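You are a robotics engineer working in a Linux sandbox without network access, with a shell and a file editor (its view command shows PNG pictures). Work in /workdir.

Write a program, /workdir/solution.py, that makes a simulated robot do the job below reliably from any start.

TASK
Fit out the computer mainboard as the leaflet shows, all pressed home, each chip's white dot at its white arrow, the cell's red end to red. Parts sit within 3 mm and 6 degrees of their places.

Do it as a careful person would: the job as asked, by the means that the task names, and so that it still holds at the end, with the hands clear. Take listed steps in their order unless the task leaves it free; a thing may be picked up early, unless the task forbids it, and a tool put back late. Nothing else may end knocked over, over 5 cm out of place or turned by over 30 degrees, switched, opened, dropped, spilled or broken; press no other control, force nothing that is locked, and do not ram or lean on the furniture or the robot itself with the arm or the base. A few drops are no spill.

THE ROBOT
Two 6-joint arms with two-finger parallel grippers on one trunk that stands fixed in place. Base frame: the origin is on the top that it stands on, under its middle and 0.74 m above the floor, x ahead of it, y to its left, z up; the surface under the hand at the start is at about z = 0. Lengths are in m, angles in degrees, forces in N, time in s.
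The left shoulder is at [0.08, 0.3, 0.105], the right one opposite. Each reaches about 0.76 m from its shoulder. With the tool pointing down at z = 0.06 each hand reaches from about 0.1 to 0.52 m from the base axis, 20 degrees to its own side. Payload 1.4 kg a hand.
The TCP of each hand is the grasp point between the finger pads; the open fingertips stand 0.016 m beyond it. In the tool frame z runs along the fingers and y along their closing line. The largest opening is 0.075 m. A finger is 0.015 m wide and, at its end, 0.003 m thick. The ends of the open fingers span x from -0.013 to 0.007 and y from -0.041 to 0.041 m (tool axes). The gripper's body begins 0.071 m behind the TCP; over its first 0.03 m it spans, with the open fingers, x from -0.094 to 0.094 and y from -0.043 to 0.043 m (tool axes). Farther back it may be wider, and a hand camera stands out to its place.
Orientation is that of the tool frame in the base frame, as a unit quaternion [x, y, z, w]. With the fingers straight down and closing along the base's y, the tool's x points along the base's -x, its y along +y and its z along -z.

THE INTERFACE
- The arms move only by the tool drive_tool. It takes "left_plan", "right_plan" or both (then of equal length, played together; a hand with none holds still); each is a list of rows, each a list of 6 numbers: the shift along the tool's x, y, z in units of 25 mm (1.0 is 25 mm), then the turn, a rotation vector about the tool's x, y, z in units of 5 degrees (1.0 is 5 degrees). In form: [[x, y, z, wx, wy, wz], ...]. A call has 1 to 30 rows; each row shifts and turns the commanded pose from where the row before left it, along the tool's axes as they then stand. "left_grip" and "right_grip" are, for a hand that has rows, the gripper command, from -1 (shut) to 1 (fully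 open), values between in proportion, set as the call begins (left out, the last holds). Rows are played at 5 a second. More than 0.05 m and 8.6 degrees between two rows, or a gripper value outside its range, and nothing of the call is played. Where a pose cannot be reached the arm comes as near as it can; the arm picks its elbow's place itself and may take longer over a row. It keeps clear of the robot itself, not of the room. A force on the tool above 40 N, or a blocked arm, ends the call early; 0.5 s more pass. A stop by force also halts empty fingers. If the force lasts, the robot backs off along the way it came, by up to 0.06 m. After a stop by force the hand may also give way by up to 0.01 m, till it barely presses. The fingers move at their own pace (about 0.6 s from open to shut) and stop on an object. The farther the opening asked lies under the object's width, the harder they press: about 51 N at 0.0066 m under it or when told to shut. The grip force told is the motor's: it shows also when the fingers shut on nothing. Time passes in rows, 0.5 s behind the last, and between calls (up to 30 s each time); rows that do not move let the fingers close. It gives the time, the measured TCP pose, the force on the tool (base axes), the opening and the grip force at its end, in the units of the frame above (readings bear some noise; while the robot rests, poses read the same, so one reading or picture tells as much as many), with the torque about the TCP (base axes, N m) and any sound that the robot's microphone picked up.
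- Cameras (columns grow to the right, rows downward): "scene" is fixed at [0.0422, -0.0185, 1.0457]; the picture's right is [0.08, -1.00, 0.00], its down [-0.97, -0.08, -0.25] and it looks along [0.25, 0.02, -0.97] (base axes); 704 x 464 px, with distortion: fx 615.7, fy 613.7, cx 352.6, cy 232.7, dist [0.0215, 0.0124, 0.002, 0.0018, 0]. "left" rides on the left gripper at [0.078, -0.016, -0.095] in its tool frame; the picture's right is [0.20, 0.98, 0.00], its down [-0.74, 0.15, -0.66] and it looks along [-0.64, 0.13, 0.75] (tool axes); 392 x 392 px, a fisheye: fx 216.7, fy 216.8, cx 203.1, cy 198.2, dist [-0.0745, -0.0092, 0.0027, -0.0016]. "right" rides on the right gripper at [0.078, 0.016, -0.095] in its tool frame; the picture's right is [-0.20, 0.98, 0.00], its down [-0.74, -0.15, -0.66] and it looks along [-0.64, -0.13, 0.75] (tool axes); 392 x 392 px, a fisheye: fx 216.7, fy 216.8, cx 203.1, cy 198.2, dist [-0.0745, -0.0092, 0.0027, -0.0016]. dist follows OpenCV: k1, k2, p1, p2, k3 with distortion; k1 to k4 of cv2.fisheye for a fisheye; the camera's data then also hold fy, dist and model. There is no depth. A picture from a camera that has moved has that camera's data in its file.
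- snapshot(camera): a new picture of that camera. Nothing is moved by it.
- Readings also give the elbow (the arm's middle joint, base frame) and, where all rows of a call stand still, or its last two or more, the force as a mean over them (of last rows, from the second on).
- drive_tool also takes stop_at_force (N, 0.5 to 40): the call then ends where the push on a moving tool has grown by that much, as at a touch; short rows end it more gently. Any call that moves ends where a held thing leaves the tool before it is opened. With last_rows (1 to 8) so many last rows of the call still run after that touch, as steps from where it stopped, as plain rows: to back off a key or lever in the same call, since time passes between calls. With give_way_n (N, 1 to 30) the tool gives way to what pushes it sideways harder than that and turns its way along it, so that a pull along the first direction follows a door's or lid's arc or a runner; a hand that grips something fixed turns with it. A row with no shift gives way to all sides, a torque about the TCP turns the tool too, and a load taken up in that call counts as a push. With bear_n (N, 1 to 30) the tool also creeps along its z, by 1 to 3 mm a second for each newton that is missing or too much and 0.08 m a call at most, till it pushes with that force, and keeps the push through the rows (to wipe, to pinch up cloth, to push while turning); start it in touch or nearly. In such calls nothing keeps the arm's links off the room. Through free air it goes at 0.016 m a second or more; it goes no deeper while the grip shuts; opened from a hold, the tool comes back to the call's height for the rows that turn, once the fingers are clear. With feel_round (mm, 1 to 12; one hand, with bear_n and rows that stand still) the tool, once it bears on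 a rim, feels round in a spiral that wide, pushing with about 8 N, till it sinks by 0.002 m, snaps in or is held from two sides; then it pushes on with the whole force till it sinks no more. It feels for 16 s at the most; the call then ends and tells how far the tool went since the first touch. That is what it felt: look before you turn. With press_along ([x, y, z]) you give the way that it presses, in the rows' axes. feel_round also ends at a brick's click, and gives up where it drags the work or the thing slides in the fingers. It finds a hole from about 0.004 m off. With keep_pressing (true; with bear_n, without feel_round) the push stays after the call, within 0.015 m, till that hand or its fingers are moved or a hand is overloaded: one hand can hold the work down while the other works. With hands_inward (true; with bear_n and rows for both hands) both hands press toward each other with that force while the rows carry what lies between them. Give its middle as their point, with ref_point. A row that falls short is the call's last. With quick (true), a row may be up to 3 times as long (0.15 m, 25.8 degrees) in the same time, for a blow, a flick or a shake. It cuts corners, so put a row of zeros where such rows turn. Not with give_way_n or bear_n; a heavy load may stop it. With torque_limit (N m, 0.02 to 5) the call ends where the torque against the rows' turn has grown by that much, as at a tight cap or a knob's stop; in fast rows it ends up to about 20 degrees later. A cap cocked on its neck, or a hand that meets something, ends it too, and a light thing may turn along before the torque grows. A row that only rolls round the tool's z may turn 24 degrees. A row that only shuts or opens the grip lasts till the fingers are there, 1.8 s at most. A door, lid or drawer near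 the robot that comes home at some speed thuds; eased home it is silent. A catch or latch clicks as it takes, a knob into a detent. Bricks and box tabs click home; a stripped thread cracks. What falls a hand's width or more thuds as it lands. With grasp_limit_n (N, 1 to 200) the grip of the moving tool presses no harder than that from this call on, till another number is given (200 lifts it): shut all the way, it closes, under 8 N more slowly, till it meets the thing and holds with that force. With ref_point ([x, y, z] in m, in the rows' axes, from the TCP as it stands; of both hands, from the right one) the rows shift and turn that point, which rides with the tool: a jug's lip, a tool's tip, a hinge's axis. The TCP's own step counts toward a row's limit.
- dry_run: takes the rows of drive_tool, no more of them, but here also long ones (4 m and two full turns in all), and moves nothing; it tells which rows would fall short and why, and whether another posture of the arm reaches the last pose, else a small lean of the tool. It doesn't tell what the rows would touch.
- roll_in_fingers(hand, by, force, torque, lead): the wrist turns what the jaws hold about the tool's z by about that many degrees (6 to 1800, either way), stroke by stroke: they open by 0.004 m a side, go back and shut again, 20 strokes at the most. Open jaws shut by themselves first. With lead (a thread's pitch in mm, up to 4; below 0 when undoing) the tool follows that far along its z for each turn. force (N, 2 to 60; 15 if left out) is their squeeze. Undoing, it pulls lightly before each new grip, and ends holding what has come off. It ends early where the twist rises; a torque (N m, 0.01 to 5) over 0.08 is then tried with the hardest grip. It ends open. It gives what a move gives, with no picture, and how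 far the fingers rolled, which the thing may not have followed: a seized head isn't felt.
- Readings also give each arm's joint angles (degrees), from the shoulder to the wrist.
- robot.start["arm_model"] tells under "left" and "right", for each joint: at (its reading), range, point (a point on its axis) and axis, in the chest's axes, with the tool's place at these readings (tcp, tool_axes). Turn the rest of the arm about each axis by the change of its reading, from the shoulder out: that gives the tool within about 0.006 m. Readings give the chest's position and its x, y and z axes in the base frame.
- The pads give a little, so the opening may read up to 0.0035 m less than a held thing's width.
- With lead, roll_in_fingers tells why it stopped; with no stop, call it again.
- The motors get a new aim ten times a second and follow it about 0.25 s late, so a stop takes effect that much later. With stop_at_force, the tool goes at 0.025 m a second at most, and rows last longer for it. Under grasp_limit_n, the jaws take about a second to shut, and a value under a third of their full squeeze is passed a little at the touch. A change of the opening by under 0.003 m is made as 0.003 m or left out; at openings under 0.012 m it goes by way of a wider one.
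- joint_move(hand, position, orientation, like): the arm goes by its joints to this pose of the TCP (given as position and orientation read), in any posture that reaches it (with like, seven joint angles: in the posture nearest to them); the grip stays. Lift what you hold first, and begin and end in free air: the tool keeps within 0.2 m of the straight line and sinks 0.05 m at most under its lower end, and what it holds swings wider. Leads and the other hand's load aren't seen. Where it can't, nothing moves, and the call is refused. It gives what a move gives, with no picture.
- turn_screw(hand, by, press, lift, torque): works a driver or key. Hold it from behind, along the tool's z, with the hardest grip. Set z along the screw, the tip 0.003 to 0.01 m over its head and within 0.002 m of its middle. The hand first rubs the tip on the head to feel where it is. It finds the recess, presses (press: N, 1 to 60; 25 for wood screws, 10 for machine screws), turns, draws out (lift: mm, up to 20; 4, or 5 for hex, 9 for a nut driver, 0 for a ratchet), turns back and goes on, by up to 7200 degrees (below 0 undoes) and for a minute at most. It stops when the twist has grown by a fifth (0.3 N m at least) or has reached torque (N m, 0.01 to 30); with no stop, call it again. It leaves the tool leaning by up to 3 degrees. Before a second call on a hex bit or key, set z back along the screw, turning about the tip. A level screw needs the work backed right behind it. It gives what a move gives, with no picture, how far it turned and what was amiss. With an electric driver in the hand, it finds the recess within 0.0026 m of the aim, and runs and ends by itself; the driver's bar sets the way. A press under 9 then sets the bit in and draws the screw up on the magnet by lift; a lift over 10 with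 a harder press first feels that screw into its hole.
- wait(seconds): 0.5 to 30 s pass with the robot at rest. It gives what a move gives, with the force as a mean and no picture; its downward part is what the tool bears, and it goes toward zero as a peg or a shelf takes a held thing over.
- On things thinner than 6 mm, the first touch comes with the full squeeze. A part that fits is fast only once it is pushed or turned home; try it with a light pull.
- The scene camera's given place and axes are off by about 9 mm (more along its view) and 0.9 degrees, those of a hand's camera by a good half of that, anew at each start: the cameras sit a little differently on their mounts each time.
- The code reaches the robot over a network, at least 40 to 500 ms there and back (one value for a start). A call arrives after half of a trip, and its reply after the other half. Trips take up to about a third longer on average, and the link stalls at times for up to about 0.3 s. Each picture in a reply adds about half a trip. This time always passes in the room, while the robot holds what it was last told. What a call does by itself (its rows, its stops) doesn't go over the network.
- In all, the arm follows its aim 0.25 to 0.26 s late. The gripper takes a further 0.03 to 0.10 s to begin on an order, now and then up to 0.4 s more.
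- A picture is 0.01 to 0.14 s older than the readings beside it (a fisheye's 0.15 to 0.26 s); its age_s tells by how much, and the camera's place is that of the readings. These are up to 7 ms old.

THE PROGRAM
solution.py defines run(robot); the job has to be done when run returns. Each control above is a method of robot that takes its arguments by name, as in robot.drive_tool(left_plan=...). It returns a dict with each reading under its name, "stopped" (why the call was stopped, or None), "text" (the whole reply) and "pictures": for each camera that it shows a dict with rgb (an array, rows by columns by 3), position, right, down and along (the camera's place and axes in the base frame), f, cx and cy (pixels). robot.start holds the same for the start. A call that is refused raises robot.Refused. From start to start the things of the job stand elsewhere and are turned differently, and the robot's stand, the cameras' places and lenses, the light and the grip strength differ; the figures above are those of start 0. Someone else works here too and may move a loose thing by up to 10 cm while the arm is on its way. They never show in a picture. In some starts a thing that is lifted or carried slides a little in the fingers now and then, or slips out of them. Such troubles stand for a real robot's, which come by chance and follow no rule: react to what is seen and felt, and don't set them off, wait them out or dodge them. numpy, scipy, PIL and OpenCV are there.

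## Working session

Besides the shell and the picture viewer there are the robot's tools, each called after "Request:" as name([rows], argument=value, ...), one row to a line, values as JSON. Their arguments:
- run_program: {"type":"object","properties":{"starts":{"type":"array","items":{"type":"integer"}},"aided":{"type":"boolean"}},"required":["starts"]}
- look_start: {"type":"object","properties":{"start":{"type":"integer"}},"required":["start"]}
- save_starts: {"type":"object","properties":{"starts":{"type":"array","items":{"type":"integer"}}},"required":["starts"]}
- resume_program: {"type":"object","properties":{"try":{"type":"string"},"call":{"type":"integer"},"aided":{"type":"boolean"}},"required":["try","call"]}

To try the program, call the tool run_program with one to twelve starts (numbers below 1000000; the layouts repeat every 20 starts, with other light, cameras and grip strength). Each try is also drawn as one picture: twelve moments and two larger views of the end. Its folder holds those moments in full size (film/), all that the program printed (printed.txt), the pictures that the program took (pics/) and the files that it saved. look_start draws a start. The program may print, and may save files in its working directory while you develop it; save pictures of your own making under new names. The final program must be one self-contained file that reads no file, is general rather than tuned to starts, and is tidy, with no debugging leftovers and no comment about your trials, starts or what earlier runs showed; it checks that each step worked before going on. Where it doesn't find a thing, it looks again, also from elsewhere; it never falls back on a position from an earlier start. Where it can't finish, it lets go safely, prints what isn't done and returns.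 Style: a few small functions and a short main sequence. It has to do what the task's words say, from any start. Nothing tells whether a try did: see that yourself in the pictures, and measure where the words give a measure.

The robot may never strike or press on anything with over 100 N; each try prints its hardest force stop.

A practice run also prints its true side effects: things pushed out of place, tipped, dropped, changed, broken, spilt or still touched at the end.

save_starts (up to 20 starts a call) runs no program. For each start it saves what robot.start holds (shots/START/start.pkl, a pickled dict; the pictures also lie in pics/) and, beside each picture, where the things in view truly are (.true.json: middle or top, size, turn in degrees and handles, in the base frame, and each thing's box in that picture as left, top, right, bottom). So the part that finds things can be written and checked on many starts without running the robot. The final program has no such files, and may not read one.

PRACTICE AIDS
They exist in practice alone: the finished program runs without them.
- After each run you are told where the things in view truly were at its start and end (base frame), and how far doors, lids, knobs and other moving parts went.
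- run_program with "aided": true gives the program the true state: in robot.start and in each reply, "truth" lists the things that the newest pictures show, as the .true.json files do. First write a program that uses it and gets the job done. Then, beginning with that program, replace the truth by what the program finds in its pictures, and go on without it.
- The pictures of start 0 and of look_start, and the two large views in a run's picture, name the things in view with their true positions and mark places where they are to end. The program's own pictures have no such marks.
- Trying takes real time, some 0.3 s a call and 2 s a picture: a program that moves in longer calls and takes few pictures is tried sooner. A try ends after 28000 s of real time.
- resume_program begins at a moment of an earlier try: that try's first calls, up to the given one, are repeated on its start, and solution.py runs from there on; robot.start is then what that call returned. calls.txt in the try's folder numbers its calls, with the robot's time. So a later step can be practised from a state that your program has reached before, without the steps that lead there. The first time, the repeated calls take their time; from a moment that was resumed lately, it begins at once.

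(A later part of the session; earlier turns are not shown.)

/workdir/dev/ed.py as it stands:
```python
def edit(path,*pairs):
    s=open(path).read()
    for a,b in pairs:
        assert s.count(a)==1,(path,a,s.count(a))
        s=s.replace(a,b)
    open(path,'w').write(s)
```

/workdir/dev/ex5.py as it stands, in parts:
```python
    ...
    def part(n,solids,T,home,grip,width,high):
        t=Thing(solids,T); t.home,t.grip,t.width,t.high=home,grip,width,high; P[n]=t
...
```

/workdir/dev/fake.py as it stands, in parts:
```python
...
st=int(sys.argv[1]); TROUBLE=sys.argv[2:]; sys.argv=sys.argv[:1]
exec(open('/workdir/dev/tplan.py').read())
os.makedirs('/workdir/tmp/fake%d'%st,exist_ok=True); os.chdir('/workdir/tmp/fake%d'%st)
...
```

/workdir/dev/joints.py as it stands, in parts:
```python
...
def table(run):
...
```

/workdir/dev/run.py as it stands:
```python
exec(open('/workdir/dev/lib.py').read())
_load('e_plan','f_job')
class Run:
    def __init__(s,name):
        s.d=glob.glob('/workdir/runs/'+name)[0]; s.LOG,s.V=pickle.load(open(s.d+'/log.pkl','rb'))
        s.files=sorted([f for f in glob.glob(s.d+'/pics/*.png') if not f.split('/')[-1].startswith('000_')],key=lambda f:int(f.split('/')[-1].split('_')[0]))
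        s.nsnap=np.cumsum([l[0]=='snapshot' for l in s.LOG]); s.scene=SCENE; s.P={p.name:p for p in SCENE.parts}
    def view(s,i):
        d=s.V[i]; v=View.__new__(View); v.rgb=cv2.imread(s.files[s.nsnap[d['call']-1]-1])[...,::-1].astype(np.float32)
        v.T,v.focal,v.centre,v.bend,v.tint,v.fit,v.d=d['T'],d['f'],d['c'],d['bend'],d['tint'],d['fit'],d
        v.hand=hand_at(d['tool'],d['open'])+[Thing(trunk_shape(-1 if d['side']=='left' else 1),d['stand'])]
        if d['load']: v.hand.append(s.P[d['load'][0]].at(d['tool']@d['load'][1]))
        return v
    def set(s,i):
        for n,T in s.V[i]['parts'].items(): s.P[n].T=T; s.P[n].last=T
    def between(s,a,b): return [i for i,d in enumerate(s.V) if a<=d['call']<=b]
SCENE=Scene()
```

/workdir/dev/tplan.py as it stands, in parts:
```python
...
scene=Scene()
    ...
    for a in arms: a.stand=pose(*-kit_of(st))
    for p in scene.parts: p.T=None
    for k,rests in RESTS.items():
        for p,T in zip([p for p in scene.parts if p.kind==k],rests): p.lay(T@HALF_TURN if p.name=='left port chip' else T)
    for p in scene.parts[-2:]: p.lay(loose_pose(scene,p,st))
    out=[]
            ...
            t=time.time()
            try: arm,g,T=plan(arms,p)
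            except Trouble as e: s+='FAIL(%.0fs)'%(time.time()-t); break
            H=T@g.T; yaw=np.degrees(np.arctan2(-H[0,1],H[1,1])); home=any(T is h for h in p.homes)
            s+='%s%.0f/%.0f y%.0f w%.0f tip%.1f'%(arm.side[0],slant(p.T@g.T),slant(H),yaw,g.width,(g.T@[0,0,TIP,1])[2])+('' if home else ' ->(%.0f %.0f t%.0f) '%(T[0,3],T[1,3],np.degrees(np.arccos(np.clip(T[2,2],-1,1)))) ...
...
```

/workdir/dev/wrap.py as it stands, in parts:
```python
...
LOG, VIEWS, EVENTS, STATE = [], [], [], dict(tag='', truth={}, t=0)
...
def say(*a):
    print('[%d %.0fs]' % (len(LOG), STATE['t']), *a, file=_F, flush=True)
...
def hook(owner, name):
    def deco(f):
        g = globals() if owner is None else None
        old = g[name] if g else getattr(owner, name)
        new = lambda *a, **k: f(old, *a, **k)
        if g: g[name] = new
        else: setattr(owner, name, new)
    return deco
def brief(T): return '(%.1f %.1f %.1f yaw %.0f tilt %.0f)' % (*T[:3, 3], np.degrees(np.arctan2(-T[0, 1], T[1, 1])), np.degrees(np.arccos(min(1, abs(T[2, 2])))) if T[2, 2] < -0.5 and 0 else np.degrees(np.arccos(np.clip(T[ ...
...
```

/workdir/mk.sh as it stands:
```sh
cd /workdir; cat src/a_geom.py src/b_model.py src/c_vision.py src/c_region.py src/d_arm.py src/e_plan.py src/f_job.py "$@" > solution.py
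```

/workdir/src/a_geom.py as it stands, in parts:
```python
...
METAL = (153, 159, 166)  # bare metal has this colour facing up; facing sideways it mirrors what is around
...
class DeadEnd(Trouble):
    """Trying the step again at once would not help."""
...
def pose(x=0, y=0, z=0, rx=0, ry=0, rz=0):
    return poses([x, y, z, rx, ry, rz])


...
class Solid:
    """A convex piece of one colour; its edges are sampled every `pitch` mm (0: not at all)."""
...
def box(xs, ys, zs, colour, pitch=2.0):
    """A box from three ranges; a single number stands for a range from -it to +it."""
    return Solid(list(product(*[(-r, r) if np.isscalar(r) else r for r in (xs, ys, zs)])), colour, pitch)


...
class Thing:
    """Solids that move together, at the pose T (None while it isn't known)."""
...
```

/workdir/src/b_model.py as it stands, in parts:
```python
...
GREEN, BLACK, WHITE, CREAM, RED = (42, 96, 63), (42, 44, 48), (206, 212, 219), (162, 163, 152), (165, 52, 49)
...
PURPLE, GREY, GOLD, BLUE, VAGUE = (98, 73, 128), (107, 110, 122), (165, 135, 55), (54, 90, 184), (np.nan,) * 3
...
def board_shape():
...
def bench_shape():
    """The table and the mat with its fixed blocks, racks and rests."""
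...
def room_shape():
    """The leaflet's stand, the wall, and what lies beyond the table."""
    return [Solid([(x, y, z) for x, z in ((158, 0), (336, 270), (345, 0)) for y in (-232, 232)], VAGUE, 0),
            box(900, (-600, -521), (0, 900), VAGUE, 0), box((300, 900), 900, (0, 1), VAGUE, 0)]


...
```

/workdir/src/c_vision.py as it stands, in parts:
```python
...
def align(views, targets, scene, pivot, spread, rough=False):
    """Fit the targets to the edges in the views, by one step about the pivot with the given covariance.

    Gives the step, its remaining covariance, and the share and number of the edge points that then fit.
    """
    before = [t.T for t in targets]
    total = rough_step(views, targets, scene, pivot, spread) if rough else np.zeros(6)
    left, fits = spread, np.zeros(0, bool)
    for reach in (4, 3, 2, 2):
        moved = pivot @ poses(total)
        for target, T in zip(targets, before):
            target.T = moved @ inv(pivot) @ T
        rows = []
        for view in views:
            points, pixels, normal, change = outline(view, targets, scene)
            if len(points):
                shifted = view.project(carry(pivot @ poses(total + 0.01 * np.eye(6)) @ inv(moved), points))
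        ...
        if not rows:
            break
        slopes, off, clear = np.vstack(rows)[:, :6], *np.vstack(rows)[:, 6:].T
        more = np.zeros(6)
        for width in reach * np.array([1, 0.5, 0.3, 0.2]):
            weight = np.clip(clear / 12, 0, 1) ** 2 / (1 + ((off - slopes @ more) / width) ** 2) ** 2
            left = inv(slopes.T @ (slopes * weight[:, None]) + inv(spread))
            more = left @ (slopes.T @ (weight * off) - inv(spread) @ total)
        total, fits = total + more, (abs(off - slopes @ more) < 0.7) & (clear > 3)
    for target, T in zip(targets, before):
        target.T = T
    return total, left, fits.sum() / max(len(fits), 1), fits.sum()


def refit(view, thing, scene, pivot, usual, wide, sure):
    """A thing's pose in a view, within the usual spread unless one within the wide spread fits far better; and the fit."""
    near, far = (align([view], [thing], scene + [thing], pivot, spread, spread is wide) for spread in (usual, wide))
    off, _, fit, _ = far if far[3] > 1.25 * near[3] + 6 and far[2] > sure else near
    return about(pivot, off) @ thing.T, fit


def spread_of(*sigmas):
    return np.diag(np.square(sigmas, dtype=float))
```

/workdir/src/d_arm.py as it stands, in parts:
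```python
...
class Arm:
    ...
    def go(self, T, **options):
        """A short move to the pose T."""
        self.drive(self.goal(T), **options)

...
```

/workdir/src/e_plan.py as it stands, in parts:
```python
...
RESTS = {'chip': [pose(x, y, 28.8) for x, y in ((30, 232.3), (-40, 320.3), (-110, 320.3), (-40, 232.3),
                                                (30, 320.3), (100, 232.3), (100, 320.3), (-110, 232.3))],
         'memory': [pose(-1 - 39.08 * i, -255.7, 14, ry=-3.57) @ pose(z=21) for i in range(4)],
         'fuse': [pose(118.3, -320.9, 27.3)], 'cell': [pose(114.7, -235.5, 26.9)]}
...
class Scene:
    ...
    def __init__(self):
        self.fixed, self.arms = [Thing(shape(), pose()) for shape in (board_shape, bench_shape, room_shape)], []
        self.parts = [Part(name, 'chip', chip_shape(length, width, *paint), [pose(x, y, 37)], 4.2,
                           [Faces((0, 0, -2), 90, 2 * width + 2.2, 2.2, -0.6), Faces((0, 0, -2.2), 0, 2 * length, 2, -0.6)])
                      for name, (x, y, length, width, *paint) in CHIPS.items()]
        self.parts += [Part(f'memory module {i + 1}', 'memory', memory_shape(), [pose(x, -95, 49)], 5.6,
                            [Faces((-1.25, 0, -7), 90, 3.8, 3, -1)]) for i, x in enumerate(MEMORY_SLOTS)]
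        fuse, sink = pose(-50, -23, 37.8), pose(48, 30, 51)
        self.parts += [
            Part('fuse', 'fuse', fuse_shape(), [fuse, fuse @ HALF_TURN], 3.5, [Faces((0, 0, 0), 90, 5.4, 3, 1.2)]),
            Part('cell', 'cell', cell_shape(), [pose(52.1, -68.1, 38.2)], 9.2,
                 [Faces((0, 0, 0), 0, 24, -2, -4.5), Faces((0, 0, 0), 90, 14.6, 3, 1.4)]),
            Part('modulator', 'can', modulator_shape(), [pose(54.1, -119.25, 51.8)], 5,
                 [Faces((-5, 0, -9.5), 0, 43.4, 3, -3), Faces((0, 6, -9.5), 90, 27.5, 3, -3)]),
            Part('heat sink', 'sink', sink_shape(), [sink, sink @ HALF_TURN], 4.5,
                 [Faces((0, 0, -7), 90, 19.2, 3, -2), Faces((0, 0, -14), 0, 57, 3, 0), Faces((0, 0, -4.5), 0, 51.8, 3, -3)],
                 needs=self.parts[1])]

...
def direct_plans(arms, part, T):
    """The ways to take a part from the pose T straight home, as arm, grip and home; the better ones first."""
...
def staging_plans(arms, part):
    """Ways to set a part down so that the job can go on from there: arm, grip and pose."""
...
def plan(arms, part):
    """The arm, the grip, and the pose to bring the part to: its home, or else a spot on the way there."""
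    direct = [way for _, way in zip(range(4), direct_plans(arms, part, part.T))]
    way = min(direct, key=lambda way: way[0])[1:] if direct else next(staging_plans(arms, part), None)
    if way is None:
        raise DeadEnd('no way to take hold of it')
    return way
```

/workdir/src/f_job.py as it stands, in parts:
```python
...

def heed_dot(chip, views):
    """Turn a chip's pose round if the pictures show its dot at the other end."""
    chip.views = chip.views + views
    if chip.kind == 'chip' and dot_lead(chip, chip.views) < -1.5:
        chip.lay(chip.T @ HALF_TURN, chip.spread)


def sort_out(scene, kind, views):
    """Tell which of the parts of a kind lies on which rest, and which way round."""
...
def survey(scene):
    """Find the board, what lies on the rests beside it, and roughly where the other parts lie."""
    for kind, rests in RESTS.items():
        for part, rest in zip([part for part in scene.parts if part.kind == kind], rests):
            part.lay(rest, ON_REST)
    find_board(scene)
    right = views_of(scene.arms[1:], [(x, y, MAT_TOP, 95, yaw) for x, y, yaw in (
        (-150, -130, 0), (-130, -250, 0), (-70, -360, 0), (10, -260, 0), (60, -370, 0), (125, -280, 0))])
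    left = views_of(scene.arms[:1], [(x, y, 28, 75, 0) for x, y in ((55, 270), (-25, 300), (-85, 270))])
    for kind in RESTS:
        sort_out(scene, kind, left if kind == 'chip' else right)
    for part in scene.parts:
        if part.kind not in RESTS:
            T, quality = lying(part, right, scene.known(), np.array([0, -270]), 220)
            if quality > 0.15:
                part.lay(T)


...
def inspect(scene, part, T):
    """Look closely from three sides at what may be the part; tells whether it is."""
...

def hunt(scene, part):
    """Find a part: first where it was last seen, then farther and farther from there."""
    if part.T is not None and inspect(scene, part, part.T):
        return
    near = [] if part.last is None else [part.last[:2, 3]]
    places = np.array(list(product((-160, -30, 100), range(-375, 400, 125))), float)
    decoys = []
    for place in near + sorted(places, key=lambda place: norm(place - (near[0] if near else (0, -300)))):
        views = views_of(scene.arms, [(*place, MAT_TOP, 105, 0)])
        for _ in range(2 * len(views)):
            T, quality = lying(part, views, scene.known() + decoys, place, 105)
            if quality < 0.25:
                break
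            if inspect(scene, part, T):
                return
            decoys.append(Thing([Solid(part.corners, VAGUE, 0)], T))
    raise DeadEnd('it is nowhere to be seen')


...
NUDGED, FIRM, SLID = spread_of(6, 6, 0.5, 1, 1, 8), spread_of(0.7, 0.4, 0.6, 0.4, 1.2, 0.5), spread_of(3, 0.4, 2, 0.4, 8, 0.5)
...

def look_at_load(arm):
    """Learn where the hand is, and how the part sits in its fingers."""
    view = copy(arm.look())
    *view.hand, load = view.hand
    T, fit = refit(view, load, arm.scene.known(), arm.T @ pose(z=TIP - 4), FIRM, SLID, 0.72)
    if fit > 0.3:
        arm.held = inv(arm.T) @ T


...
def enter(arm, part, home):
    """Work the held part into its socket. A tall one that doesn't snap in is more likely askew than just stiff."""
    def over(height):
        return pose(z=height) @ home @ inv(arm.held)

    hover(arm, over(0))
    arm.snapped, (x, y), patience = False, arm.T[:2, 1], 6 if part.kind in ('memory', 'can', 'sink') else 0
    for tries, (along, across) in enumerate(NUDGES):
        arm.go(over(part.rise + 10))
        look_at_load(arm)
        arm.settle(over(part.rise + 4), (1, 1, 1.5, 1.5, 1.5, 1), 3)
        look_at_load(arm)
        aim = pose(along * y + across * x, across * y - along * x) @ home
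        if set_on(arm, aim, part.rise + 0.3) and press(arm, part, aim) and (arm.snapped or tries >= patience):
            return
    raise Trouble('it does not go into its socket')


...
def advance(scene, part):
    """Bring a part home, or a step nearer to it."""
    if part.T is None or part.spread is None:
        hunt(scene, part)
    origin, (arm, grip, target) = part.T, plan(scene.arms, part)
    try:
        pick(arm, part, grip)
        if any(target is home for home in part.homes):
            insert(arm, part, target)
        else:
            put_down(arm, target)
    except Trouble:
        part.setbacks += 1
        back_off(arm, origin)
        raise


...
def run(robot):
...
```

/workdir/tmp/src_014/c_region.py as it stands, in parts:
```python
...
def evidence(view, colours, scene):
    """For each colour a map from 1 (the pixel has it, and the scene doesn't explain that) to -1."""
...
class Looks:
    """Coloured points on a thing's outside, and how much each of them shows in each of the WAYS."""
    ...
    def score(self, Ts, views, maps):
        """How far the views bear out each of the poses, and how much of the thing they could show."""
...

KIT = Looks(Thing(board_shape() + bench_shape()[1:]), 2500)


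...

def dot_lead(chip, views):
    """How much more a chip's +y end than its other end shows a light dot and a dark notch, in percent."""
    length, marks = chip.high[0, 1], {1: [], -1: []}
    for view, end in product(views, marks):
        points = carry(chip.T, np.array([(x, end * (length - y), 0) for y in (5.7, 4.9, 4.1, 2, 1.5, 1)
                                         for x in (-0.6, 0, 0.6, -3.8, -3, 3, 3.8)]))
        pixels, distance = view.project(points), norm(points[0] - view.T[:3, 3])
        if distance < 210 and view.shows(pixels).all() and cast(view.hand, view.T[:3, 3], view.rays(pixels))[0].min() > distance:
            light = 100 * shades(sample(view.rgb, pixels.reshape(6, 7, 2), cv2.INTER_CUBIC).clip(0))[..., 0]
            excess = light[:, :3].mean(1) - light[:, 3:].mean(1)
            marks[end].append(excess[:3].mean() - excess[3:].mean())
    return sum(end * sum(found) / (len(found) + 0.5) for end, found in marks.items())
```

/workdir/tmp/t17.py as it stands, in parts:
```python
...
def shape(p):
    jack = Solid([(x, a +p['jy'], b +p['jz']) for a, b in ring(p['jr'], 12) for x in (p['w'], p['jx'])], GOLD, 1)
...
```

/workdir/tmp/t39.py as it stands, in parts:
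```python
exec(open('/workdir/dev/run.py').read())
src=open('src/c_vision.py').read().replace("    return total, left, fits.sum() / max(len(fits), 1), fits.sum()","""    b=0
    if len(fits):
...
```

```bash
cd /workdir && cp -r src tmp/src_015 && cat src/a_geom.py | sed -n '1,176p' && cat dev/wrap.py
```

```text
"""Fits out the mainboard: finds board and parts with the hand cameras, sets each part in and presses it home.

Lengths are in mm and angles in degrees. Poses are 4 x 4 matrices in the board's frame: origin on the table
under the board's middle, x to the back, y to the left, z up.
"""
from collections import namedtuple
from contextlib import suppress
from copy import copy
from functools import lru_cache
from itertools import product

import cv2
import numpy as np
from numpy.linalg import inv, norm
from scipy.optimize import linear_sum_assignment
from scipy.spatial import ConvexHull
from scipy.spatial.transform import Rotation

METAL = (153, 159, 166)  # bare metal has this colour facing up; facing sideways it mirrors what is around


class Trouble(Exception):
    """A step did not work."""


class Stopped(Trouble):
    """The robot ended a move early."""


class DeadEnd(Trouble):
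    """Trying the step again at once would not help."""


# ---------------------------------------------------------------- poses and shapes

def poses(steps):
    """Poses from rows of shift and rotation vector."""
    steps = np.asarray(steps, float)
    T = np.zeros(steps.shape[:-1] + (4, 4))
    T[..., :3, :3] = Rotation.from_rotvec(np.radians(steps[..., 3:]).reshape(-1, 3)).as_matrix().reshape(T[..., :3, :3].shape)
    T[..., :3, 3], T[..., 3, 3] = steps[..., :3], 1
    return T


def pose(x=0, y=0, z=0, rx=0, ry=0, rz=0):
    return poses([x, y, z, rx, ry, rz])


def step(A, B):
    """Shift and rotation vector that lead from pose A to pose B, in A's axes."""
    T = inv(A) @ B
    return np.r_[T[:3, 3], Rotation.from_matrix(T[:3, :3]).as_rotvec(degrees=True)]


def carry(T, points):
    return points @ np.swapaxes(T[..., :3, :3], -1, -2) + T[..., None, :3, 3]


def about(pivot, by):
    """The motion that makes a step in the pivot's axes."""
    return pivot @ poses(by) @ inv(pivot)


class Solid:
    """A convex piece of one colour; its edges are sampled every `pitch` mm (0: not at all)."""

    def __init__(self, corners, colour, pitch=2.0):
        self.corners, self.colour = np.array(corners, float), colour
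        self.hull = ConvexHull(self.corners)
        self.planes = self.hull.equations[np.unique(self.hull.equations.round(4) + 0.0, axis=0, return_index=True)[1]]
        self.middle, self.mirror, self.side_colour = self.corners.mean(0), colour == METAL, np.nan
        self.radius = norm(self.corners - self.middle, axis=1).max()
        on = abs(self.corners @ self.planes[:, :3].T + self.planes[:, 3]) < 1e-3
        samples = []
        for i, j in zip(*np.nonzero(np.triu(on.astype(int) @ on.T >= 2, 1))):
            along = self.corners[j] - self.corners[i]
            length = norm(along)
            if pitch and length > 1.2:
                n = max(1, int((length - 1.5) / pitch))
                samples += [np.r_[self.corners[i] + along * (0.5 + (k - (n - 1) / 2) * pitch / length), along / length]
                            for k in range(n)]
        self.samples = np.reshape(samples, (-1, 6))


def box(xs, ys, zs, colour, pitch=2.0):
    """A box from three ranges; a single number stands for a range from -it to +it."""
    return Solid(list(product(*[(-r, r) if np.isscalar(r) else r for r in (xs, ys, zs)])), colour, pitch)


def ring(radius, n):
    angles = (np.arange(n) + 0.5) * 2 * np.pi / n
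    return zip(radius * np.cos(angles), radius * np.sin(angles))


def disc(x, y, zs, radius, colour, pitch=1.5):
    return Solid([(x + a, y + b, z) for a, b in ring(radius * 1.03, 8 if radius < 3 else 12) for z in zs], colour, pitch)


def rod(ys, radius, colour, pitch=1.5):
    return Solid([(a, y, b) for a, b in ring(radius * 1.01, 16) for y in ys], colour, pitch)


class Thing:
    """Solids that move together, at the pose T (None while it isn't known)."""

    shiny = False

    def __init__(self, solids, T=None):
        self.solids, self.T = solids, T
        self.corners = np.vstack([s.corners for s in solids])
        self.samples = np.vstack([s.samples for s in solids])
        self.colours = np.vstack([np.tile(s.colour, (len(s.samples), 1)) for s in solids])
        self.low, self.high = (np.array([end(s.corners, 0) for s in solids]) for end in (np.min, np.max))
        self.middle = (self.low.min(0) + self.high.max(0)) / 2

    def at(self, T):
        other = copy(self)
        other.T = T
        return other

    def skin(self, n):
        """About n points spread over the outside: places, normals, their solids' numbers, and the area of each."""
        rng = np.random.default_rng(0)
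        faces = np.vstack([s.corners[s.hull.simplices] for s in self.solids])
        normals = np.vstack([s.hull.equations[:, :3] for s in self.solids])
        owners = np.repeat(np.arange(len(self.solids)), [len(s.hull.simplices) for s in self.solids])
        areas = np.cumsum(norm(np.cross(faces[:, 1] - faces[:, 0], faces[:, 2] - faces[:, 0]), axis=1) / 2)
        i = rng.permutation(np.searchsorted(areas, (np.arange(n) + 0.5) * areas[-1] / n))
        points = np.einsum('nk,nkj->nj', rng.dirichlet((1, 1, 1), n), faces[i])
        bare = gap(points + 0.02 * normals[i], [self.at(pose())]) > 0
        return points[bare], normals[i][bare], owners[i][bare], areas[-1] / n


def gap(points, things, most=8.0):
    """How far each point stays clear of the things; below 0 it is inside one."""
    least = np.full(len(points), most)
    for thing in things:
        local = carry(inv(thing.T), points)
        near = np.flatnonzero(((local > thing.low.min(0) - most) & (local < thing.high.max(0) + most)).all(1))
        close = ((local[near, None] > thing.low - most) & (local[near, None] < thing.high + most)).all(2)
        for k in np.flatnonzero(close.any(0)):
            i, planes = near[close[:, k]], thing.solids[k].planes
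            least[i] = np.minimum(least[i], (local[i] @ planes[:, :3].T + planes[:, 3]).max(1))
    return least


def skyline(things):
    """A function that gives the height of the things at x and y."""
    heights, half = np.zeros((1400, 1400), np.float32), 700
    outlines = [carry(thing.T, solid.corners) for thing in things for solid in thing.solids]
    for corners in sorted(outlines, key=lambda c: c[:, 2].max()):
        cv2.fillConvexPoly(heights, cv2.convexHull(np.int32(corners[:, 1::-1].round() + half)), corners[:, 2].max())
    return lambda points: heights[tuple(np.moveaxis(np.clip(points[..., :2] + half + 0.5, 0, 1399).astype(int), -1, 0))]


def cast(things, eye, rays):
    """Distance to, and colour of, the first solid on each ray."""
    depth, colour = np.full(len(rays), 1e4), np.full((len(rays), 3), np.nan)
    for thing in things:
        origin, ways = (eye - thing.T[:3, 3]) @ thing.T[:3, :3], rays @ thing.T[:3, :3]
        for solid in thing.solids:
            to = solid.middle - origin
            cone = to @ to - solid.radius ** 2
            i = np.flatnonzero(ways @ to > np.sqrt(cone)) if cone > 0 else np.arange(len(rays))
            if len(i):
                slope = solid.planes[:, :3] @ ways[i].T + 1e-12
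                reach = -(solid.planes[:, :3] @ origin + solid.planes[:, 3])[:, None] / slope
                fronts = np.where(slope < 0, reach, -1e9)
                enter, leave = fronts.max(0), np.where(slope > 0, reach, 1e9).min(0)
                hit = (enter < leave) & (enter > 0) & (enter < depth[i])
                depth[i[hit]], colour[i[hit]] = enter[hit], solid.colour
                if solid.mirror:
                    colour[i[hit & (solid.planes[fronts.argmax(0), :3] @ thing.T[2, :3] < 0.6)]] = solid.side_colour
    return depth, colour




# ======== development logging
import pickle, time, traceback
np.set_printoptions(precision=2, suppress=True, linewidth=200)
LOG, VIEWS, EVENTS, STATE = [], [], [], dict(tag='', truth={}, t=0)
CAP = 1500
_F = open('trace.txt', 'w')
def say(*a):
    print('[%d %.0fs]' % (len(LOG), STATE['t']), *a, file=_F, flush=True)
class Rec:
    def __init__(s, robot): s.robot = robot; s.start = robot.start; s.Refused = robot.Refused
    def __getattr__(s, name):
        def call(**kw):
            if len(LOG) - STATE.get('dry', 0) > CAP: raise RuntimeError('call cap')
            r = getattr(s.robot, name)(**kw); LOG.append((name, kw, {k: v for k, v in r.items() if k != 'pictures'})); STATE['t'] = r.get('time', STATE['t'])
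            x = extra_text(r); STATE['dry'] = STATE.get('dry', 0) + (name == 'dry_run')
            if x and name == 'drive_tool': say('   TEXT', x[:200])
            return r
        return call
def extra_text(r):
    return ' | '.join(l for l in r['text'].split('\n') if l and not l.startswith(('time', 'left_', 'right_', 'chest', 'left joints', 'right joints', 'stops so far')))
def hook(owner, name):
    def deco(f):
        g = globals() if owner is None else None
        old = g[name] if g else getattr(owner, name)
        new = lambda *a, **k: f(old, *a, **k)
        if g: g[name] = new
        else: setattr(owner, name, new)
    return deco
def brief(T): return '(%.1f %.1f %.1f yaw %.0f tilt %.0f)' % (*T[:3, 3], np.degrees(np.arctan2(-T[0, 1], T[1, 1])), np.degrees(np.arccos(min(1, abs(T[2, 2])))) if T[2, 2] < -0.5 and 0 else np.degrees(np.arccos(np.clip(T[2, 2], -1, 1))))
def world_miss(A, B): return (step(A, B).reshape(2, 3) @ A[:3, :3].T).ravel()
@hook(Arm, 'look')
def _(old, arm, view=None):
    T, st, t = arm.T, arm.stand, time.process_time(); v = old(arm, view)
    say('  look %d %s' % (len(VIEWS), arm.side[0]), arm.T[:3, 3].round(), 'corr', world_miss(T, arm.T).round(1), 'fit %.2f' % v.fit, 'RESTAND' + brief(arm.stand @ inv(st)) if arm.stand is not st else '', 'cpu %.1f' % (time.process_time() - t))
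    VIEWS.append(dict(T=v.T, tool=arm.T, open=arm.opening, fit=v.fit, count=0, tag=STATE['tag'], f=v.focal, c=v.centre, bend=v.bend, tint=v.tint, side=arm.side, call=len(LOG), stand=arm.stand,
                      parts={p.name: p.T for p in arm.scene.parts}, load=(arm.part.name, arm.held) if arm.part else None, joints=arm.joints))
    return v
@hook(Arm, 'settle')
def _(old, arm, T, within, tries):
    n = len(LOG); r = old(arm, T, within, tries); say('  settle n=%d' % (len(LOG) - n), world_miss(T, arm.T)); return r
@hook(Arm, 'fit_fingers')
def _(old, arm, *a):
    m = arm.mount; r = old(arm, *a); say('fingers', r, (arm.mount @ inv(m))[:3, 3], STATE['al'][-1]); return r
@hook(Arm, 'drive')
def _(old, arm, *a, **k):
    try: return old(arm, *a, **k)
    finally:
        if STATE.get('press') is not None:
            r = LOG[-1][2]; say('   press', world_miss(STATE['press'], arm.T @ arm.held), 'F', np.array(r.get(arm.side + '_mean force', r[arm.side + '_ft_force'])).round(1), 'o %.1f' % arm.opening)
@hook(None, 'press')
def _(old, arm, part, home):
    STATE['press'] = min(part.homes, key=lambda h: abs(h - home).sum())
    try: return old(arm, part, home)
    finally: STATE['press'] = None
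@hook(None, 'set_on')
def _(old, arm, home, *a):
    n = len(LOG); r = old(arm, home, *a); say('  set_on', r, 'n=%d' % (len(LOG) - n), world_miss(home, arm.T @ arm.held)); return r
@hook(None, 'measured')
def _(old, scene, part, T, views):
    r = old(scene, part, T, views); say('  measured q %.2f' % r[0], STATE['al'][-1], brief(r[2] @ pose(*part.middle))); return r
@hook(None, 'press_on_top')
def _(old, *a):
    say('TROUBLE top press'); print(STATE['tag'], 'top press', len(LOG)); old(*a)
@hook(None, 'look_at_load')
def _(old, arm):
    h = arm.held; STATE['al'] = []; old(arm); say('  in hand', step(pose(), pose(z=4 - TIP) @ arm.held @ inv(h) @ pose(z=TIP - 4)), STATE['al'][-2:], 'o %.1f' % arm.opening)
@hook(None, 'align')
def _(old, *a, **k):
    r = old(*a, **k); STATE.setdefault('al', []).append('%.2f/%d' % r[2:]); return r
@hook(None, 'recheck')
def _(old, arm, part, planned):
    T = part.T
    try: old(arm, part, planned)
    finally: say('  recheck', world_miss(T, part.last), STATE['al'][-2:], 'q', STATE.get('q'))
@hook(None, 'quality_of')
def _(old, part, Ts, *a):
    r = STATE['q'] = old(part, Ts, *a)
    if len(Ts) > 1 or (part.spread is None and len(a[0]) == 1): say('  quality', part.name, r)
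    return r
@hook(None, 'lying')
def _(old, part, *a):
    t = time.process_time(); r = old(part, *a); say('  lying', part.name, brief(r[0] @ pose(*part.middle)), 'q %.2f cpu %.1f' % (r[1], time.process_time() - t)); return r
@hook(None, 'inspect')
def _(old, scene, part, T):
    r = old(scene, part, T); say(' inspect', r, STATE['al'][-1], brief(part.T @ pose(*part.middle)) if r else ''); return r
@hook(None, 'dot_lead')
def _(old, chip, views):
    r = old(chip, views)
    if abs(r) < 30: say('  dot', chip.name, '%.1f' % r)
    return r
@hook(None, 'find_kit')
def _(old, *a):
    r = old(*a); say('  kit', brief(r[0]), '%.2f' % r[1]); return r
@hook(None, 'plan')
def _(old, arms, part):
    t = time.process_time(); arm, g, T = r = old(arms, part)
    say('PLAN', part.name, arm.side, 'from', brief(part.T), 'to', brief(T), 'w %.0f slant %.0f/%.0f yaw %.0f tip %.1f cpu %.1f' % (g.width, slant(part.T @ g.T), slant(T @ g.T), np.degrees(np.arctan2(-(T @ g.T)[0, 1], (T @ g.T)[1, 1])), (g.T @ [0, 0, TIP, 1])[2], time.process_time() - t)); return r
@hook(None, 'pick')
def _(old, arm, part, grip):
    try: old(arm, part, grip)
    finally: say(' picked o %.1f' % arm.opening)
@hook(None, 'attempt')
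def _(old, subject, action, *a):
    STATE['tag'] = subject; say('=====', subject)
    def inner(*b):
        try: action(*b)
        except Trouble as e: say('TROUBLE', e); raise type(e)('%s [%d]' % (e, len(LOG)))
    return old(subject, inner, *a)
@hook(None, 'run')
def _(old, robot):
    try: old(Rec(robot))
    except Exception: print(traceback.format_exc()[-1500:])
    finally:
        print('calls', len(LOG), 'looks', len(VIEWS), 'time %.0f cpu %.0f' % (STATE['t'], time.process_time()), 'dry', STATE.get('dry', 0))
        pickle.dump((LOG, VIEWS), open('log.pkl', 'wb'))
```

```bash
cd /workdir && cat > tmp/e1.py <<'E'
exec(open('dev/ed.py').read())
edit('src/b_model.py',
('''    """The leaflet's stand, the wall, and what lies beyond the table."""
    return [Solid([(x, y, z) for x, z in ((158, 0), (336, 270), (345, 0)) for y in (-232, 232)], VAGUE, 0),
            box(900, (-600, -521), (0, 900), VAGUE, 0), box((300, 900), 900, (0, 1), VAGUE, 0)]
''','''    """The wall, and what lies beyond the table."""
    return [box(900, (-600, -521), (0, 900), VAGUE, 0), box((300, 900), 900, (0, 1), VAGUE, 0)]


def stand_shape(margin):
    """The leaflet on its stand, with a margin to both sides."""
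    return [Solid([(x, s * (210 + margin), z) for x, z in ((158, 0), (336, 270), (345, 0)) for s in (-1, 1)], VAGUE, 0)]


def print_shape():
    """The leaflet's green print."""
    return [Solid([(x + 0.66 * z, y, z) for x, y, z in product((158, 159), (-193, 193), (27, 200))], GREEN, 0)]
'''))
edit('src/c_region.py',
('''KIT = Looks(Thing(board_shape() + bench_shape()[1:]), 2500)
''','''KIT, PRINT = Looks(Thing(board_shape() + bench_shape()[1:]), 2500), Looks(Thing(print_shape()), 3000)
'''),
('''def dot_lead(''','''def find_leaflet(views):
    """Where along the back of the mat the leaflet stands."""
    maps = [evidence(view, PRINT.colours, [Thing(board_shape() + bench_shape(), pose())]) for view in views]
    Ts = np.array([pose(y=y) for y in range(-80, 81, 2)])
    return Ts[PRINT.score(Ts, views, maps)[0].argmax()]


def dot_lead('''))
edit('src/e_plan.py',
('''        self.fixed, self.arms = [Thing(shape(), pose()) for shape in (board_shape, bench_shape, room_shape)], []
''','''        self.fixed = [Thing(shape, pose()) for shape in (board_shape(), bench_shape(), room_shape(), stand_shape(55))]
        self.arms = []
'''))
edit('src/f_job.py',
('''    for kind in RESTS:
        sort_out(''','''    scene.fixed[-1] = Thing(stand_shape(10), find_leaflet(right + left))
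    for kind in RESTS:
        sort_out('''))
E
python tmp/e1.py; cat > tmp/t40.py <<'E'
exec(open('dev/run.py').read())
RE=[-208,-197,-222,-187,-222,-254,-208,-200,-206,-233,-206,-206,-246,-212,-208,-208,-200,-208,-220,-167]
out=[]
for d in sorted(glob.glob('runs/01[2-5]_*')):
    R=Run(d[5:]); st=int(d.split('start')[1]); t=time.process_time()
    T=find_leaflet([R.view(i) for i in range(4,13)]); out.append((st,int(T[1,3]-210-RE[st%20])))
print(out,time.process_time()-t)
E
python tmp/t40.py
```

```text
[(0, -2), (1, 35), (12, 38), (13, 20), (2, -4), (3, -1), (5, 0), (7, -4), (10, 30), (11, -4), (15, 4), (16, 4), (17, 0), (19, -3), (6, 0), (8, 0), (20, 0), (21, 33), (22, 32), (23, -1), (24, 34), (25, 0), (27, -4), (29, 37), (32, -2), (33, 0), (34, 2), (38, 0), (40, 2), (42, 4), (43, -1), (45, -2), (47, -4), (48, -2), (52, -2), (53, 24), (54, -2), (57, 4), (58, 0), (59, -3)] 1.0484511300000037
```

```bash
cd /workdir && cat > tmp/t40.py <<'E'
exec(open('dev/run.py').read())
RE=[-208,-197,-222,-187,-222,-254,-208,-200,-206,-233,-206,-206,-246,-212,-208,-208,-200,-208,-220,-167]
L={k:Looks(Thing([Solid([(x + 0.66 * z, y, z) for x, y, z in product((160, 161), (-210, 210), zs)], c, 0)]),3000) for k,(zs,c) in dict(a=((5,18),CREAM),b=((5,18),WHITE),c=((5,18),METAL)).items()}
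out={k:[] for k in L}; Ts = np.array([pose(y=y) for y in range(-80, 81, 2)]); sc=[Thing(board_shape() + bench_shape(), pose())]
for d in sorted(glob.glob('runs/01[2-5]_*')):
    R=Run(d[5:]); st=int(d.split('start')[1]); views=[R.view(i) for i in range(4,13)]
    for k,l in L.items():
        T=Ts[l.score(Ts,views,[evidence(v,l.colours,sc) for v in views])[0].argmax()]; out[k].append(int(T[1,3]-210-RE[st%20]))
for k in out: print(k,out[k])
E
python tmp/t40.py
```

```text
a [-8, 1, 2, 2, 12, 1, 0, 0, -4, -14, -2, -2, 0, -1, -18, -4, 0, -1, 6, 1, 0, 8, 0, 1, 14, 14, 0, 0, -16, 10, 1, 0, -10, -2, -6, 6, -16, 0, 6, 1]
b [-8, 1, 2, 2, 12, 1, 0, 0, -4, -14, -2, -2, 0, 1, -18, -4, 0, -1, 6, 1, 0, 8, 0, -1, 2, 14, 0, 0, -16, 10, 1, 0, -10, -2, -6, 6, -16, 0, 6, 1]
c [-8, 7, -2, 2, 12, -9, -12, -24, 2, -14, -10, -8, -10, -5, -18, -10, -10, -3, 14, -7, 0, -10, -8, -3, 14, -2, -10, -6, -16, 10, -17, -12, -12, -2, 22, 6, -18, -16, 6, -9]
```

```bash
cd /workdir && cat > tmp/t40.py <<'E'
exec(open('dev/run.py').read())
RE=[-208,-197,-222,-187,-222,-254,-208,-200,-206,-233,-206,-206,-246,-212,-208,-208,-200,-208,-220,-167]
def sheet_(half,zs,lead,c): return Solid([(x - lead + 0.66 * z, y, z) for x, y, z in product((160, 160.5), (-half, half), zs)], c, 4)
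card=Thing([sheet_(210,(1,200),0,WHITE),sheet_(195,(27,199),0.1,GREEN)],pose())
out=[]; sc=[Thing(board_shape() + bench_shape(), pose())]
for d in sorted(glob.glob('runs/01[2-5]_*')):
    R=Run(d[5:]); st=int(d.split('start')[1]); views=[R.view(i) for i in range(4,13)]; t=time.process_time()
    off,_,f,n=align(views,[card],sc+[card],pose(160),spread_of(4,30,0.1,0.1,0.5,0.5),True)
    out.append((st%20,int(off[1]-210-RE[st%20]),round(off[0]),round(f,2).item()))
print(sorted(out),time.process_time()-t)
E
python tmp/t40.py
```

```text
[(0, -2, -7, 0.66), (0, -2, -7, 0.66), (0, -2, -7, 0.68), (1, -1, -2, 0.67), (1, -1, -2, 0.67), (2, 4, 0, 0.64), (2, 4, 1, 0.64), (2, 5, 0, 0.63), (3, 1, 3, 0.55), (3, 1, 4, 0.46), (3, 2, 4, 0.55), (4, 1, 4, 0.56), (5, 0, 6, 0.5), (5, 0, 7, 0.53), (5, 21, 4, 0.36), (6, -2, -6, 0.72), (7, 0, 1, 0.58), (7, 0, 1, 0.63), (7, 0, 1, 0.64), (8, -4, -7, 0.65), (8, -3, -7, 0.63), (9, 0, 3, 0.59), (10, -3, -6, 0.66), (11, -4, -6, 0.69), (12, 1, -3, 0.54), (12, 1, -3, 0.61), (12, 1, -3, 0.64), (13, 2, -6, 0.52), (13, 2, -6, 0.55), (13, 2, -6, 0.6), (14, -2, -7, 0.67), (14, -2, -7, 0.69), (15, -2, -7, 0.66), (16, -3, -6, 0.59), (17, -2, -7, 0.68), (17, -2, -7, 0.68), (18, 0, 0, 0.6), (18, 0, 0, 0.63), (19, 1, -1, 0.65), (19, 2, -1, 0.54)] 0.6178513500000022
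```

```bash
cd /workdir && cat > tmp/e1.py <<'E'
exec(open('dev/ed.py').read())
edit('src/b_model.py',
('''def print_shape():
    """The leaflet's green print."""
    return [Solid([(x + 0.66 * z, y, z) for x, y, z in product((158, 159), (-193, 193), (27, 200))], GREEN, 0)]
''','''def leaflet_shape():
    return [Solid([(x + 0.66 * z, y, z) for x, y, z in product((front, 160.5), (-half, half), zs)], colour, 4)
            for front, half, zs, colour in ((160, 210, (1, 200), WHITE), (159.9, 195, (27, 199), GREEN))]
'''))
edit('src/c_region.py',
('''KIT, PRINT = Looks(Thing(board_shape() + bench_shape()[1:]), 2500), Looks(Thing(print_shape()), 3000)
''','''KIT = Looks(Thing(board_shape() + bench_shape()[1:]), 2500)
'''),
('''def find_leaflet(views):
    """Where along the back of the mat the leaflet stands."""
    maps = [evidence(view, PRINT.colours, [Thing(board_shape() + bench_shape(), pose())]) for view in views]
    Ts = np.array([pose(y=y) for y in range(-80, 81, 2)])
    return Ts[PRINT.score(Ts, views, maps)[0].argmax()]


''',''))
edit('src/c_vision.py',
('''    Gives the step, its remaining covariance, and the share and number of the edge points that then fit.
''','''    Gives the step, its remaining covariance, and the share and number of the edge points that then fit;
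    in the share, a point counts by how much it tells about the pose.
'''),
('''    left, fits = spread, np.zeros(0, bool)
''','''    left, share, count = spread, 0, 0
'''),
('''        total, fits = total + more, (abs(off - slopes @ more) < 0.7) & (clear > 3)
''','''        fits = (abs(off - slopes @ more) < 0.7) & (clear > 3)
        tells = (slopes @ inv(slopes.T @ slopes + np.eye(6) / 9) * slopes).sum(1)
        total, share, count = total + more, tells @ fits / tells.sum(), fits.sum()
'''),
('''    return total, left, fits.sum() / max(len(fits), 1), fits.sum()
''','''    return total, left, share, count
'''),
('''far if far[3] > 1.25 * near[3] + 6 and far[2] > sure else near''','''far if far[2] * far[3] > 1.25 * near[2] * near[3] + 4 and far[2] > sure else near'''))
edit('src/f_job.py',
('''    scene.fixed[-1] = Thing(stand_shape(10), find_leaflet(right + left))
''','''    find_leaflet(scene, right + left)
'''),
('''def heed_dot(''','''def find_leaflet(scene, views):
    """Narrow down where the leaflet stands behind the mat."""
    leaflet, pivot = Thing(leaflet_shape(), pose()), pose(160)
    off, _, fit, _ = align(views, [leaflet], scene.fixed[:-1] + [leaflet], pivot, spread_of(4, 30, 0.1, 0.1, 0.5, 0.5), True)
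    if fit > 0.42:
        scene.fixed[-1] = Thing(stand_shape(8), pose(*off[:2]))


def heed_dot('''),
('''def hunt(scene, part):
    """Find a part: first where it was last seen, then farther and farther from there."""
    if part.T is not None and inspect(scene, part, part.T):
        return
''','''def sightings(scene, part):
    """Find a part time after time: first where it was last seen, then farther and farther from there."""
    if part.T is not None and part.spread is not None:
        yield part.T
    if part.T is not None and inspect(scene, part, part.T):
        yield part.T
'''),
('''            if inspect(scene, part, T):
                return
            decoys.append(Thing([Solid(part.corners, VAGUE, 0)], T))
    raise DeadEnd('it is nowhere to be seen')
''','''            if inspect(scene, part, T):
                yield part.T
            decoys.append(Thing([Solid(part.corners, VAGUE, 0)], T))
'''),
('''    if part.T is None or part.spread is None:
        hunt(scene, part)
    origin, (arm, grip, target) = part.T, plan(scene.arms, part)
''','''    way = next(filter(None, (plan(scene.arms, part) for _ in sightings(scene, part))), None)
    if way is None:
        raise DeadEnd('it is not to be seen where a hand can take it')
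    origin, (arm, grip, target) = part.T, way
'''),
('''def look_at_load(arm):
    """Learn where the hand is, and how the part sits in its fingers."""
''','''def look_at_load(arm, doubting=False):
    """Learn where the hand is, and how the part sits in its fingers; in doubt, a slide is more readily believed."""
'''),
('''FIRM, SLID, 0.72)''','''FIRM, SLID, 0.45 if doubting else 0.72)'''),
('''        arm.go(over(part.rise + 10))
        look_at_load(arm)
''','''        arm.go(over(part.rise + 10))
        look_at_load(arm, tries % 3 == 2)
'''))
edit('src/e_plan.py',
('''    """The arm, the grip, and the pose to bring the part to: its home, or else a spot on the way there."""
    direct = [way for _, way in zip(range(4), direct_plans(arms, part, part.T))]
    way = min(direct, key=lambda way: way[0])[1:] if direct else next(staging_plans(arms, part), None)
    if way is None:
        raise DeadEnd('no way to take hold of it')
    return way
''','''    """The arm, the grip, and the pose to bring the part to (its home, or else a spot on the way there), or None."""
    direct = [way for _, way in zip(range(4), direct_plans(arms, part, part.T))]
    return min(direct, key=lambda way: way[0])[1:] if direct else next(staging_plans(arms, part), None)
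'''))
edit('dev/wrap.py',
('''def _(old, arm):
    h = arm.held; STATE['al'] = []; old(arm);''','''def _(old, arm, *a):
    h = arm.held; STATE['al'] = []; old(arm, *a);'''),
('''    t = time.process_time(); arm, g, T = r = old(arms, part)
''','''    t = time.process_time(); r = old(arms, part)
    if r is None: say('TROUBLE no plan', brief(part.T)); print(part.name, 'no plan', len(LOG)); return r
    arm, g, T = r
'''),
('''@hook(None, 'pick')''','''@hook(None, 'find_leaflet')
def _(old, scene, views):
    old(scene, views); say(' leaflet', STATE['al'][-1], brief(scene.fixed[-1].T))
@hook(None, 'pick')'''))
edit('dev/tplan.py',
('''            try: arm,g,T=plan(arms,p)
            except Trouble as e: s+='FAIL(%.0fs)'%(time.time()-t); break
''','''            way=plan(arms,p)
            if way is None: s+='FAIL(%.0fs)'%(time.time()-t); break
            arm,g,T=way
'''),
('''    for p in scene.parts: p.T=None
''','''    for p in scene.parts: p.T=None
    RE=[-210,-198,-218,-186,-221,-254,-210,-200,-210,-233,-209,-210,-245,-210,-210,-210,-203,-210,-220,-166]; RX=[-7,-2,0,4,4,6,-6,1,-7,3,-6,-6,-3,-6,-7,-7,-6,-7,0,-1]
    scene.fixed[-1]=Thing(stand_shape(8),pose(RX[st],RE[st]+210))
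'''))
E
python tmp/e1.py; grep -n "fixed\[" dev/*.py tmp/t22.py | cut -c1-120; (python dev/tplan.py 0 1 2 3 4 5 6 7 8 9 > tmp/p1.txt & python dev/tplan.py 10 11 12 13 14 15 16 17 18 19 > tmp/p2.txt; wait); cat tmp/p1.txt tmp/p2.txt | awk -F'|' '{print substr($1,1,2) $13 "|" $14 "|" $15 "|" $16}' | sed 's/ tip-\?[0-9.]*//g' | cut -c1-260; grep -c FAIL tmp/p1.txt tmp/p2.txt
```

```text
dev/tplan.py:20:    scene.fixed[-1]=Thing(stand_shape(8),pose(RX[st],RE[st]+210))
dev/wrap.py:104:    old(scene, views); say(' leaflet', STATE['al'][-1], brief(scene.fixed[-1].T))
0  fusee:r0/0 y90 w5 | celll:r4/4 y-0 w24 | modur:r9/12 y-0 w43 | heatk:r25/20 y-0 w52
1  fusee:r0/0 y90 w5 | celll:r0/0 y-0 w24 | modur:r6/0 y-0 w43 | heatk:r5/20 y90 w19
2  fusee:r0/0 y90 w5 | celll:r0/0 y-0 w24 | modur:r13/0 y-0 w43 | heatk:r3/12 y90 w19
3  fusee:r0/0 y90 w5 | celll:r4/4 y-0 w24 | modur:r28/38 y-96 w43 ->(51 -235 t114) r27/40 y88 w43 ->(56 -242 t24) r1/0 y-0 w43 | heatk:r16/20 y90 w19
4  fusee:r0/0 y90 w5 | celll:r4/4 y-0 w24 | modur:r13/0 y-0 w43 | heatk:r20/20 y90 w19
5  fusee:r0/0 y90 w5 | celll:r0/0 y-0 w24 | modur:r17/4 y-0 w43 | heatk:r38/40 y-89 w57 ->(-73 -314 t12) r0/0 y90 w19
6  fusee:r0/0 y90 w5 | celll:r4/4 y-0 w24 | modur:r6/0 y-0 w43 | heatk:r20/20 y90 w19
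7  fusee:r0/0 y90 w5 | celll:r4/4 y-0 w24 | modur:r13/0 y90 w28 | heatk:r6/6 y-71 w52 ->(44 -200 t90) [3s]r38/40 y74 w57 ->(-53 -194 t12) [2s]r20/20 y90 w19
8  fusee:r0/0 y90 w5 | celll:r4/4 y-0 w24 | modur:r6/0 y-0 w43 | heatk:r2/2 y71 w52 ->(-84 -196 t90) r38/40 y-108 w57 ->(47 -231 t12) r20/20 y90 w19
9  fusee:r0/0 y90 w5 | celll:r4/4 y-0 w24 | modur:r13/0 y-0 w43 | heatk:l7/0 y-90 w19
10 fusee:r0/0 y90 w5 | celll:r12/12 y-0 w24 | modur:r17/0 y90 w28 | heatk:l0/0 y-0 w57
11 fusee:r0/0 y90 w5 | celll:r4/4 y-0 w24 | modur:r12/28 y90 w28 | heatk:r20/20 y90 w19
12 fusee:r0/0 y90 w5 | celll:r12/12 y-0 w24 | modur:r13/0 y90 w28 | heatk:r13/16 y-40 w19 ->(36 -222 t0) [2s]l28/28 y-90 w19
13 fusee:r0/0 y90 w5 | celll:r0/0 y-0 w24 | modur:r11/20 y-90 w28 | heatk:r0/0 y90 w19
14 fusee:r0/0 y90 w5 | celll:r4/4 y-0 w24 | modur:r26/0 y90 w28 | heatk:r20/20 y-0 w57
15 fusee:r0/0 y90 w5 | celll:r4/4 y-0 w24 | modur:r15/8 y90 w28 | heatk:r20/20 y-0 w52
16 fusee:r0/0 y90 w5 | celll:r4/4 y-0 w24 | modur:r13/0 y90 w28 | heatk:r10/20 y90 w19
17 fusee:r0/0 y90 w5 | celll:r0/0 y-0 w24 | modur:r26/40 y-17 w43 ->(112 -266 t24) r1/0 y-0 w43 | heatk:r8/8 y90 w19
18 fusee:r0/0 y90 w5 | celll:r4/4 y-0 w24 | modur:r13/0 y90 w28 | heatk:r20/20 y-0 w57
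19 fusee:r0/0 y90 w5 | celll:r4/4 y-0 w24 | modur:r33/32 y117 w43 ->(40 -209 t12) r0/0 y-0 w43 | heatk:r5/20 y90 w19
tmp/p1.txt:0
tmp/p2.txt:0
```

```bash
cd /workdir && sh mk.sh dev/wrap.py && export OMP_NUM_THREADS=1 && ( (python tmp/t22.py 015 014 2>&1 | tail -20 | cut -c1-150) & (python dev/fake.py 5 2>&1 | tail -5 | cut -c1-200); wait)
```

```text
014_start21 576 heat sink was True now False err 99.0 tilt -1 true 15 cpu 1.8
014_start22 1015 fuse was True now True err 2.2 tilt 0 true 11 cpu 2.5
014_start22 1071 modulator was True now True err 2.0 tilt 13 true 13 cpu 2.5
014_start27 587 heat sink was True now True err 8.4 tilt 130 true 90 cpu 1.9
014_start27 617 heat sink was False now True err 1.0 tilt 90 true 90 cpu 2.2
014_start27 625 heat sink was False now True err 2.4 tilt 100 true 90 cpu 2.2
014_start32 653 heat sink was True now True err 1.5 tilt 80 true 90 cpu 1.6
015_start48 612 heat sink was True now True err 1.2 tilt 100 true 90 cpu 1.5
                                             ^^^^^^^^^^^^^^^^^^^^^^^^^^^^^^
RuntimeError: call cap

calls 1580 looks 377 time 2126 cpu 304 dry 79
FAKE not home: ['heat sink']
```

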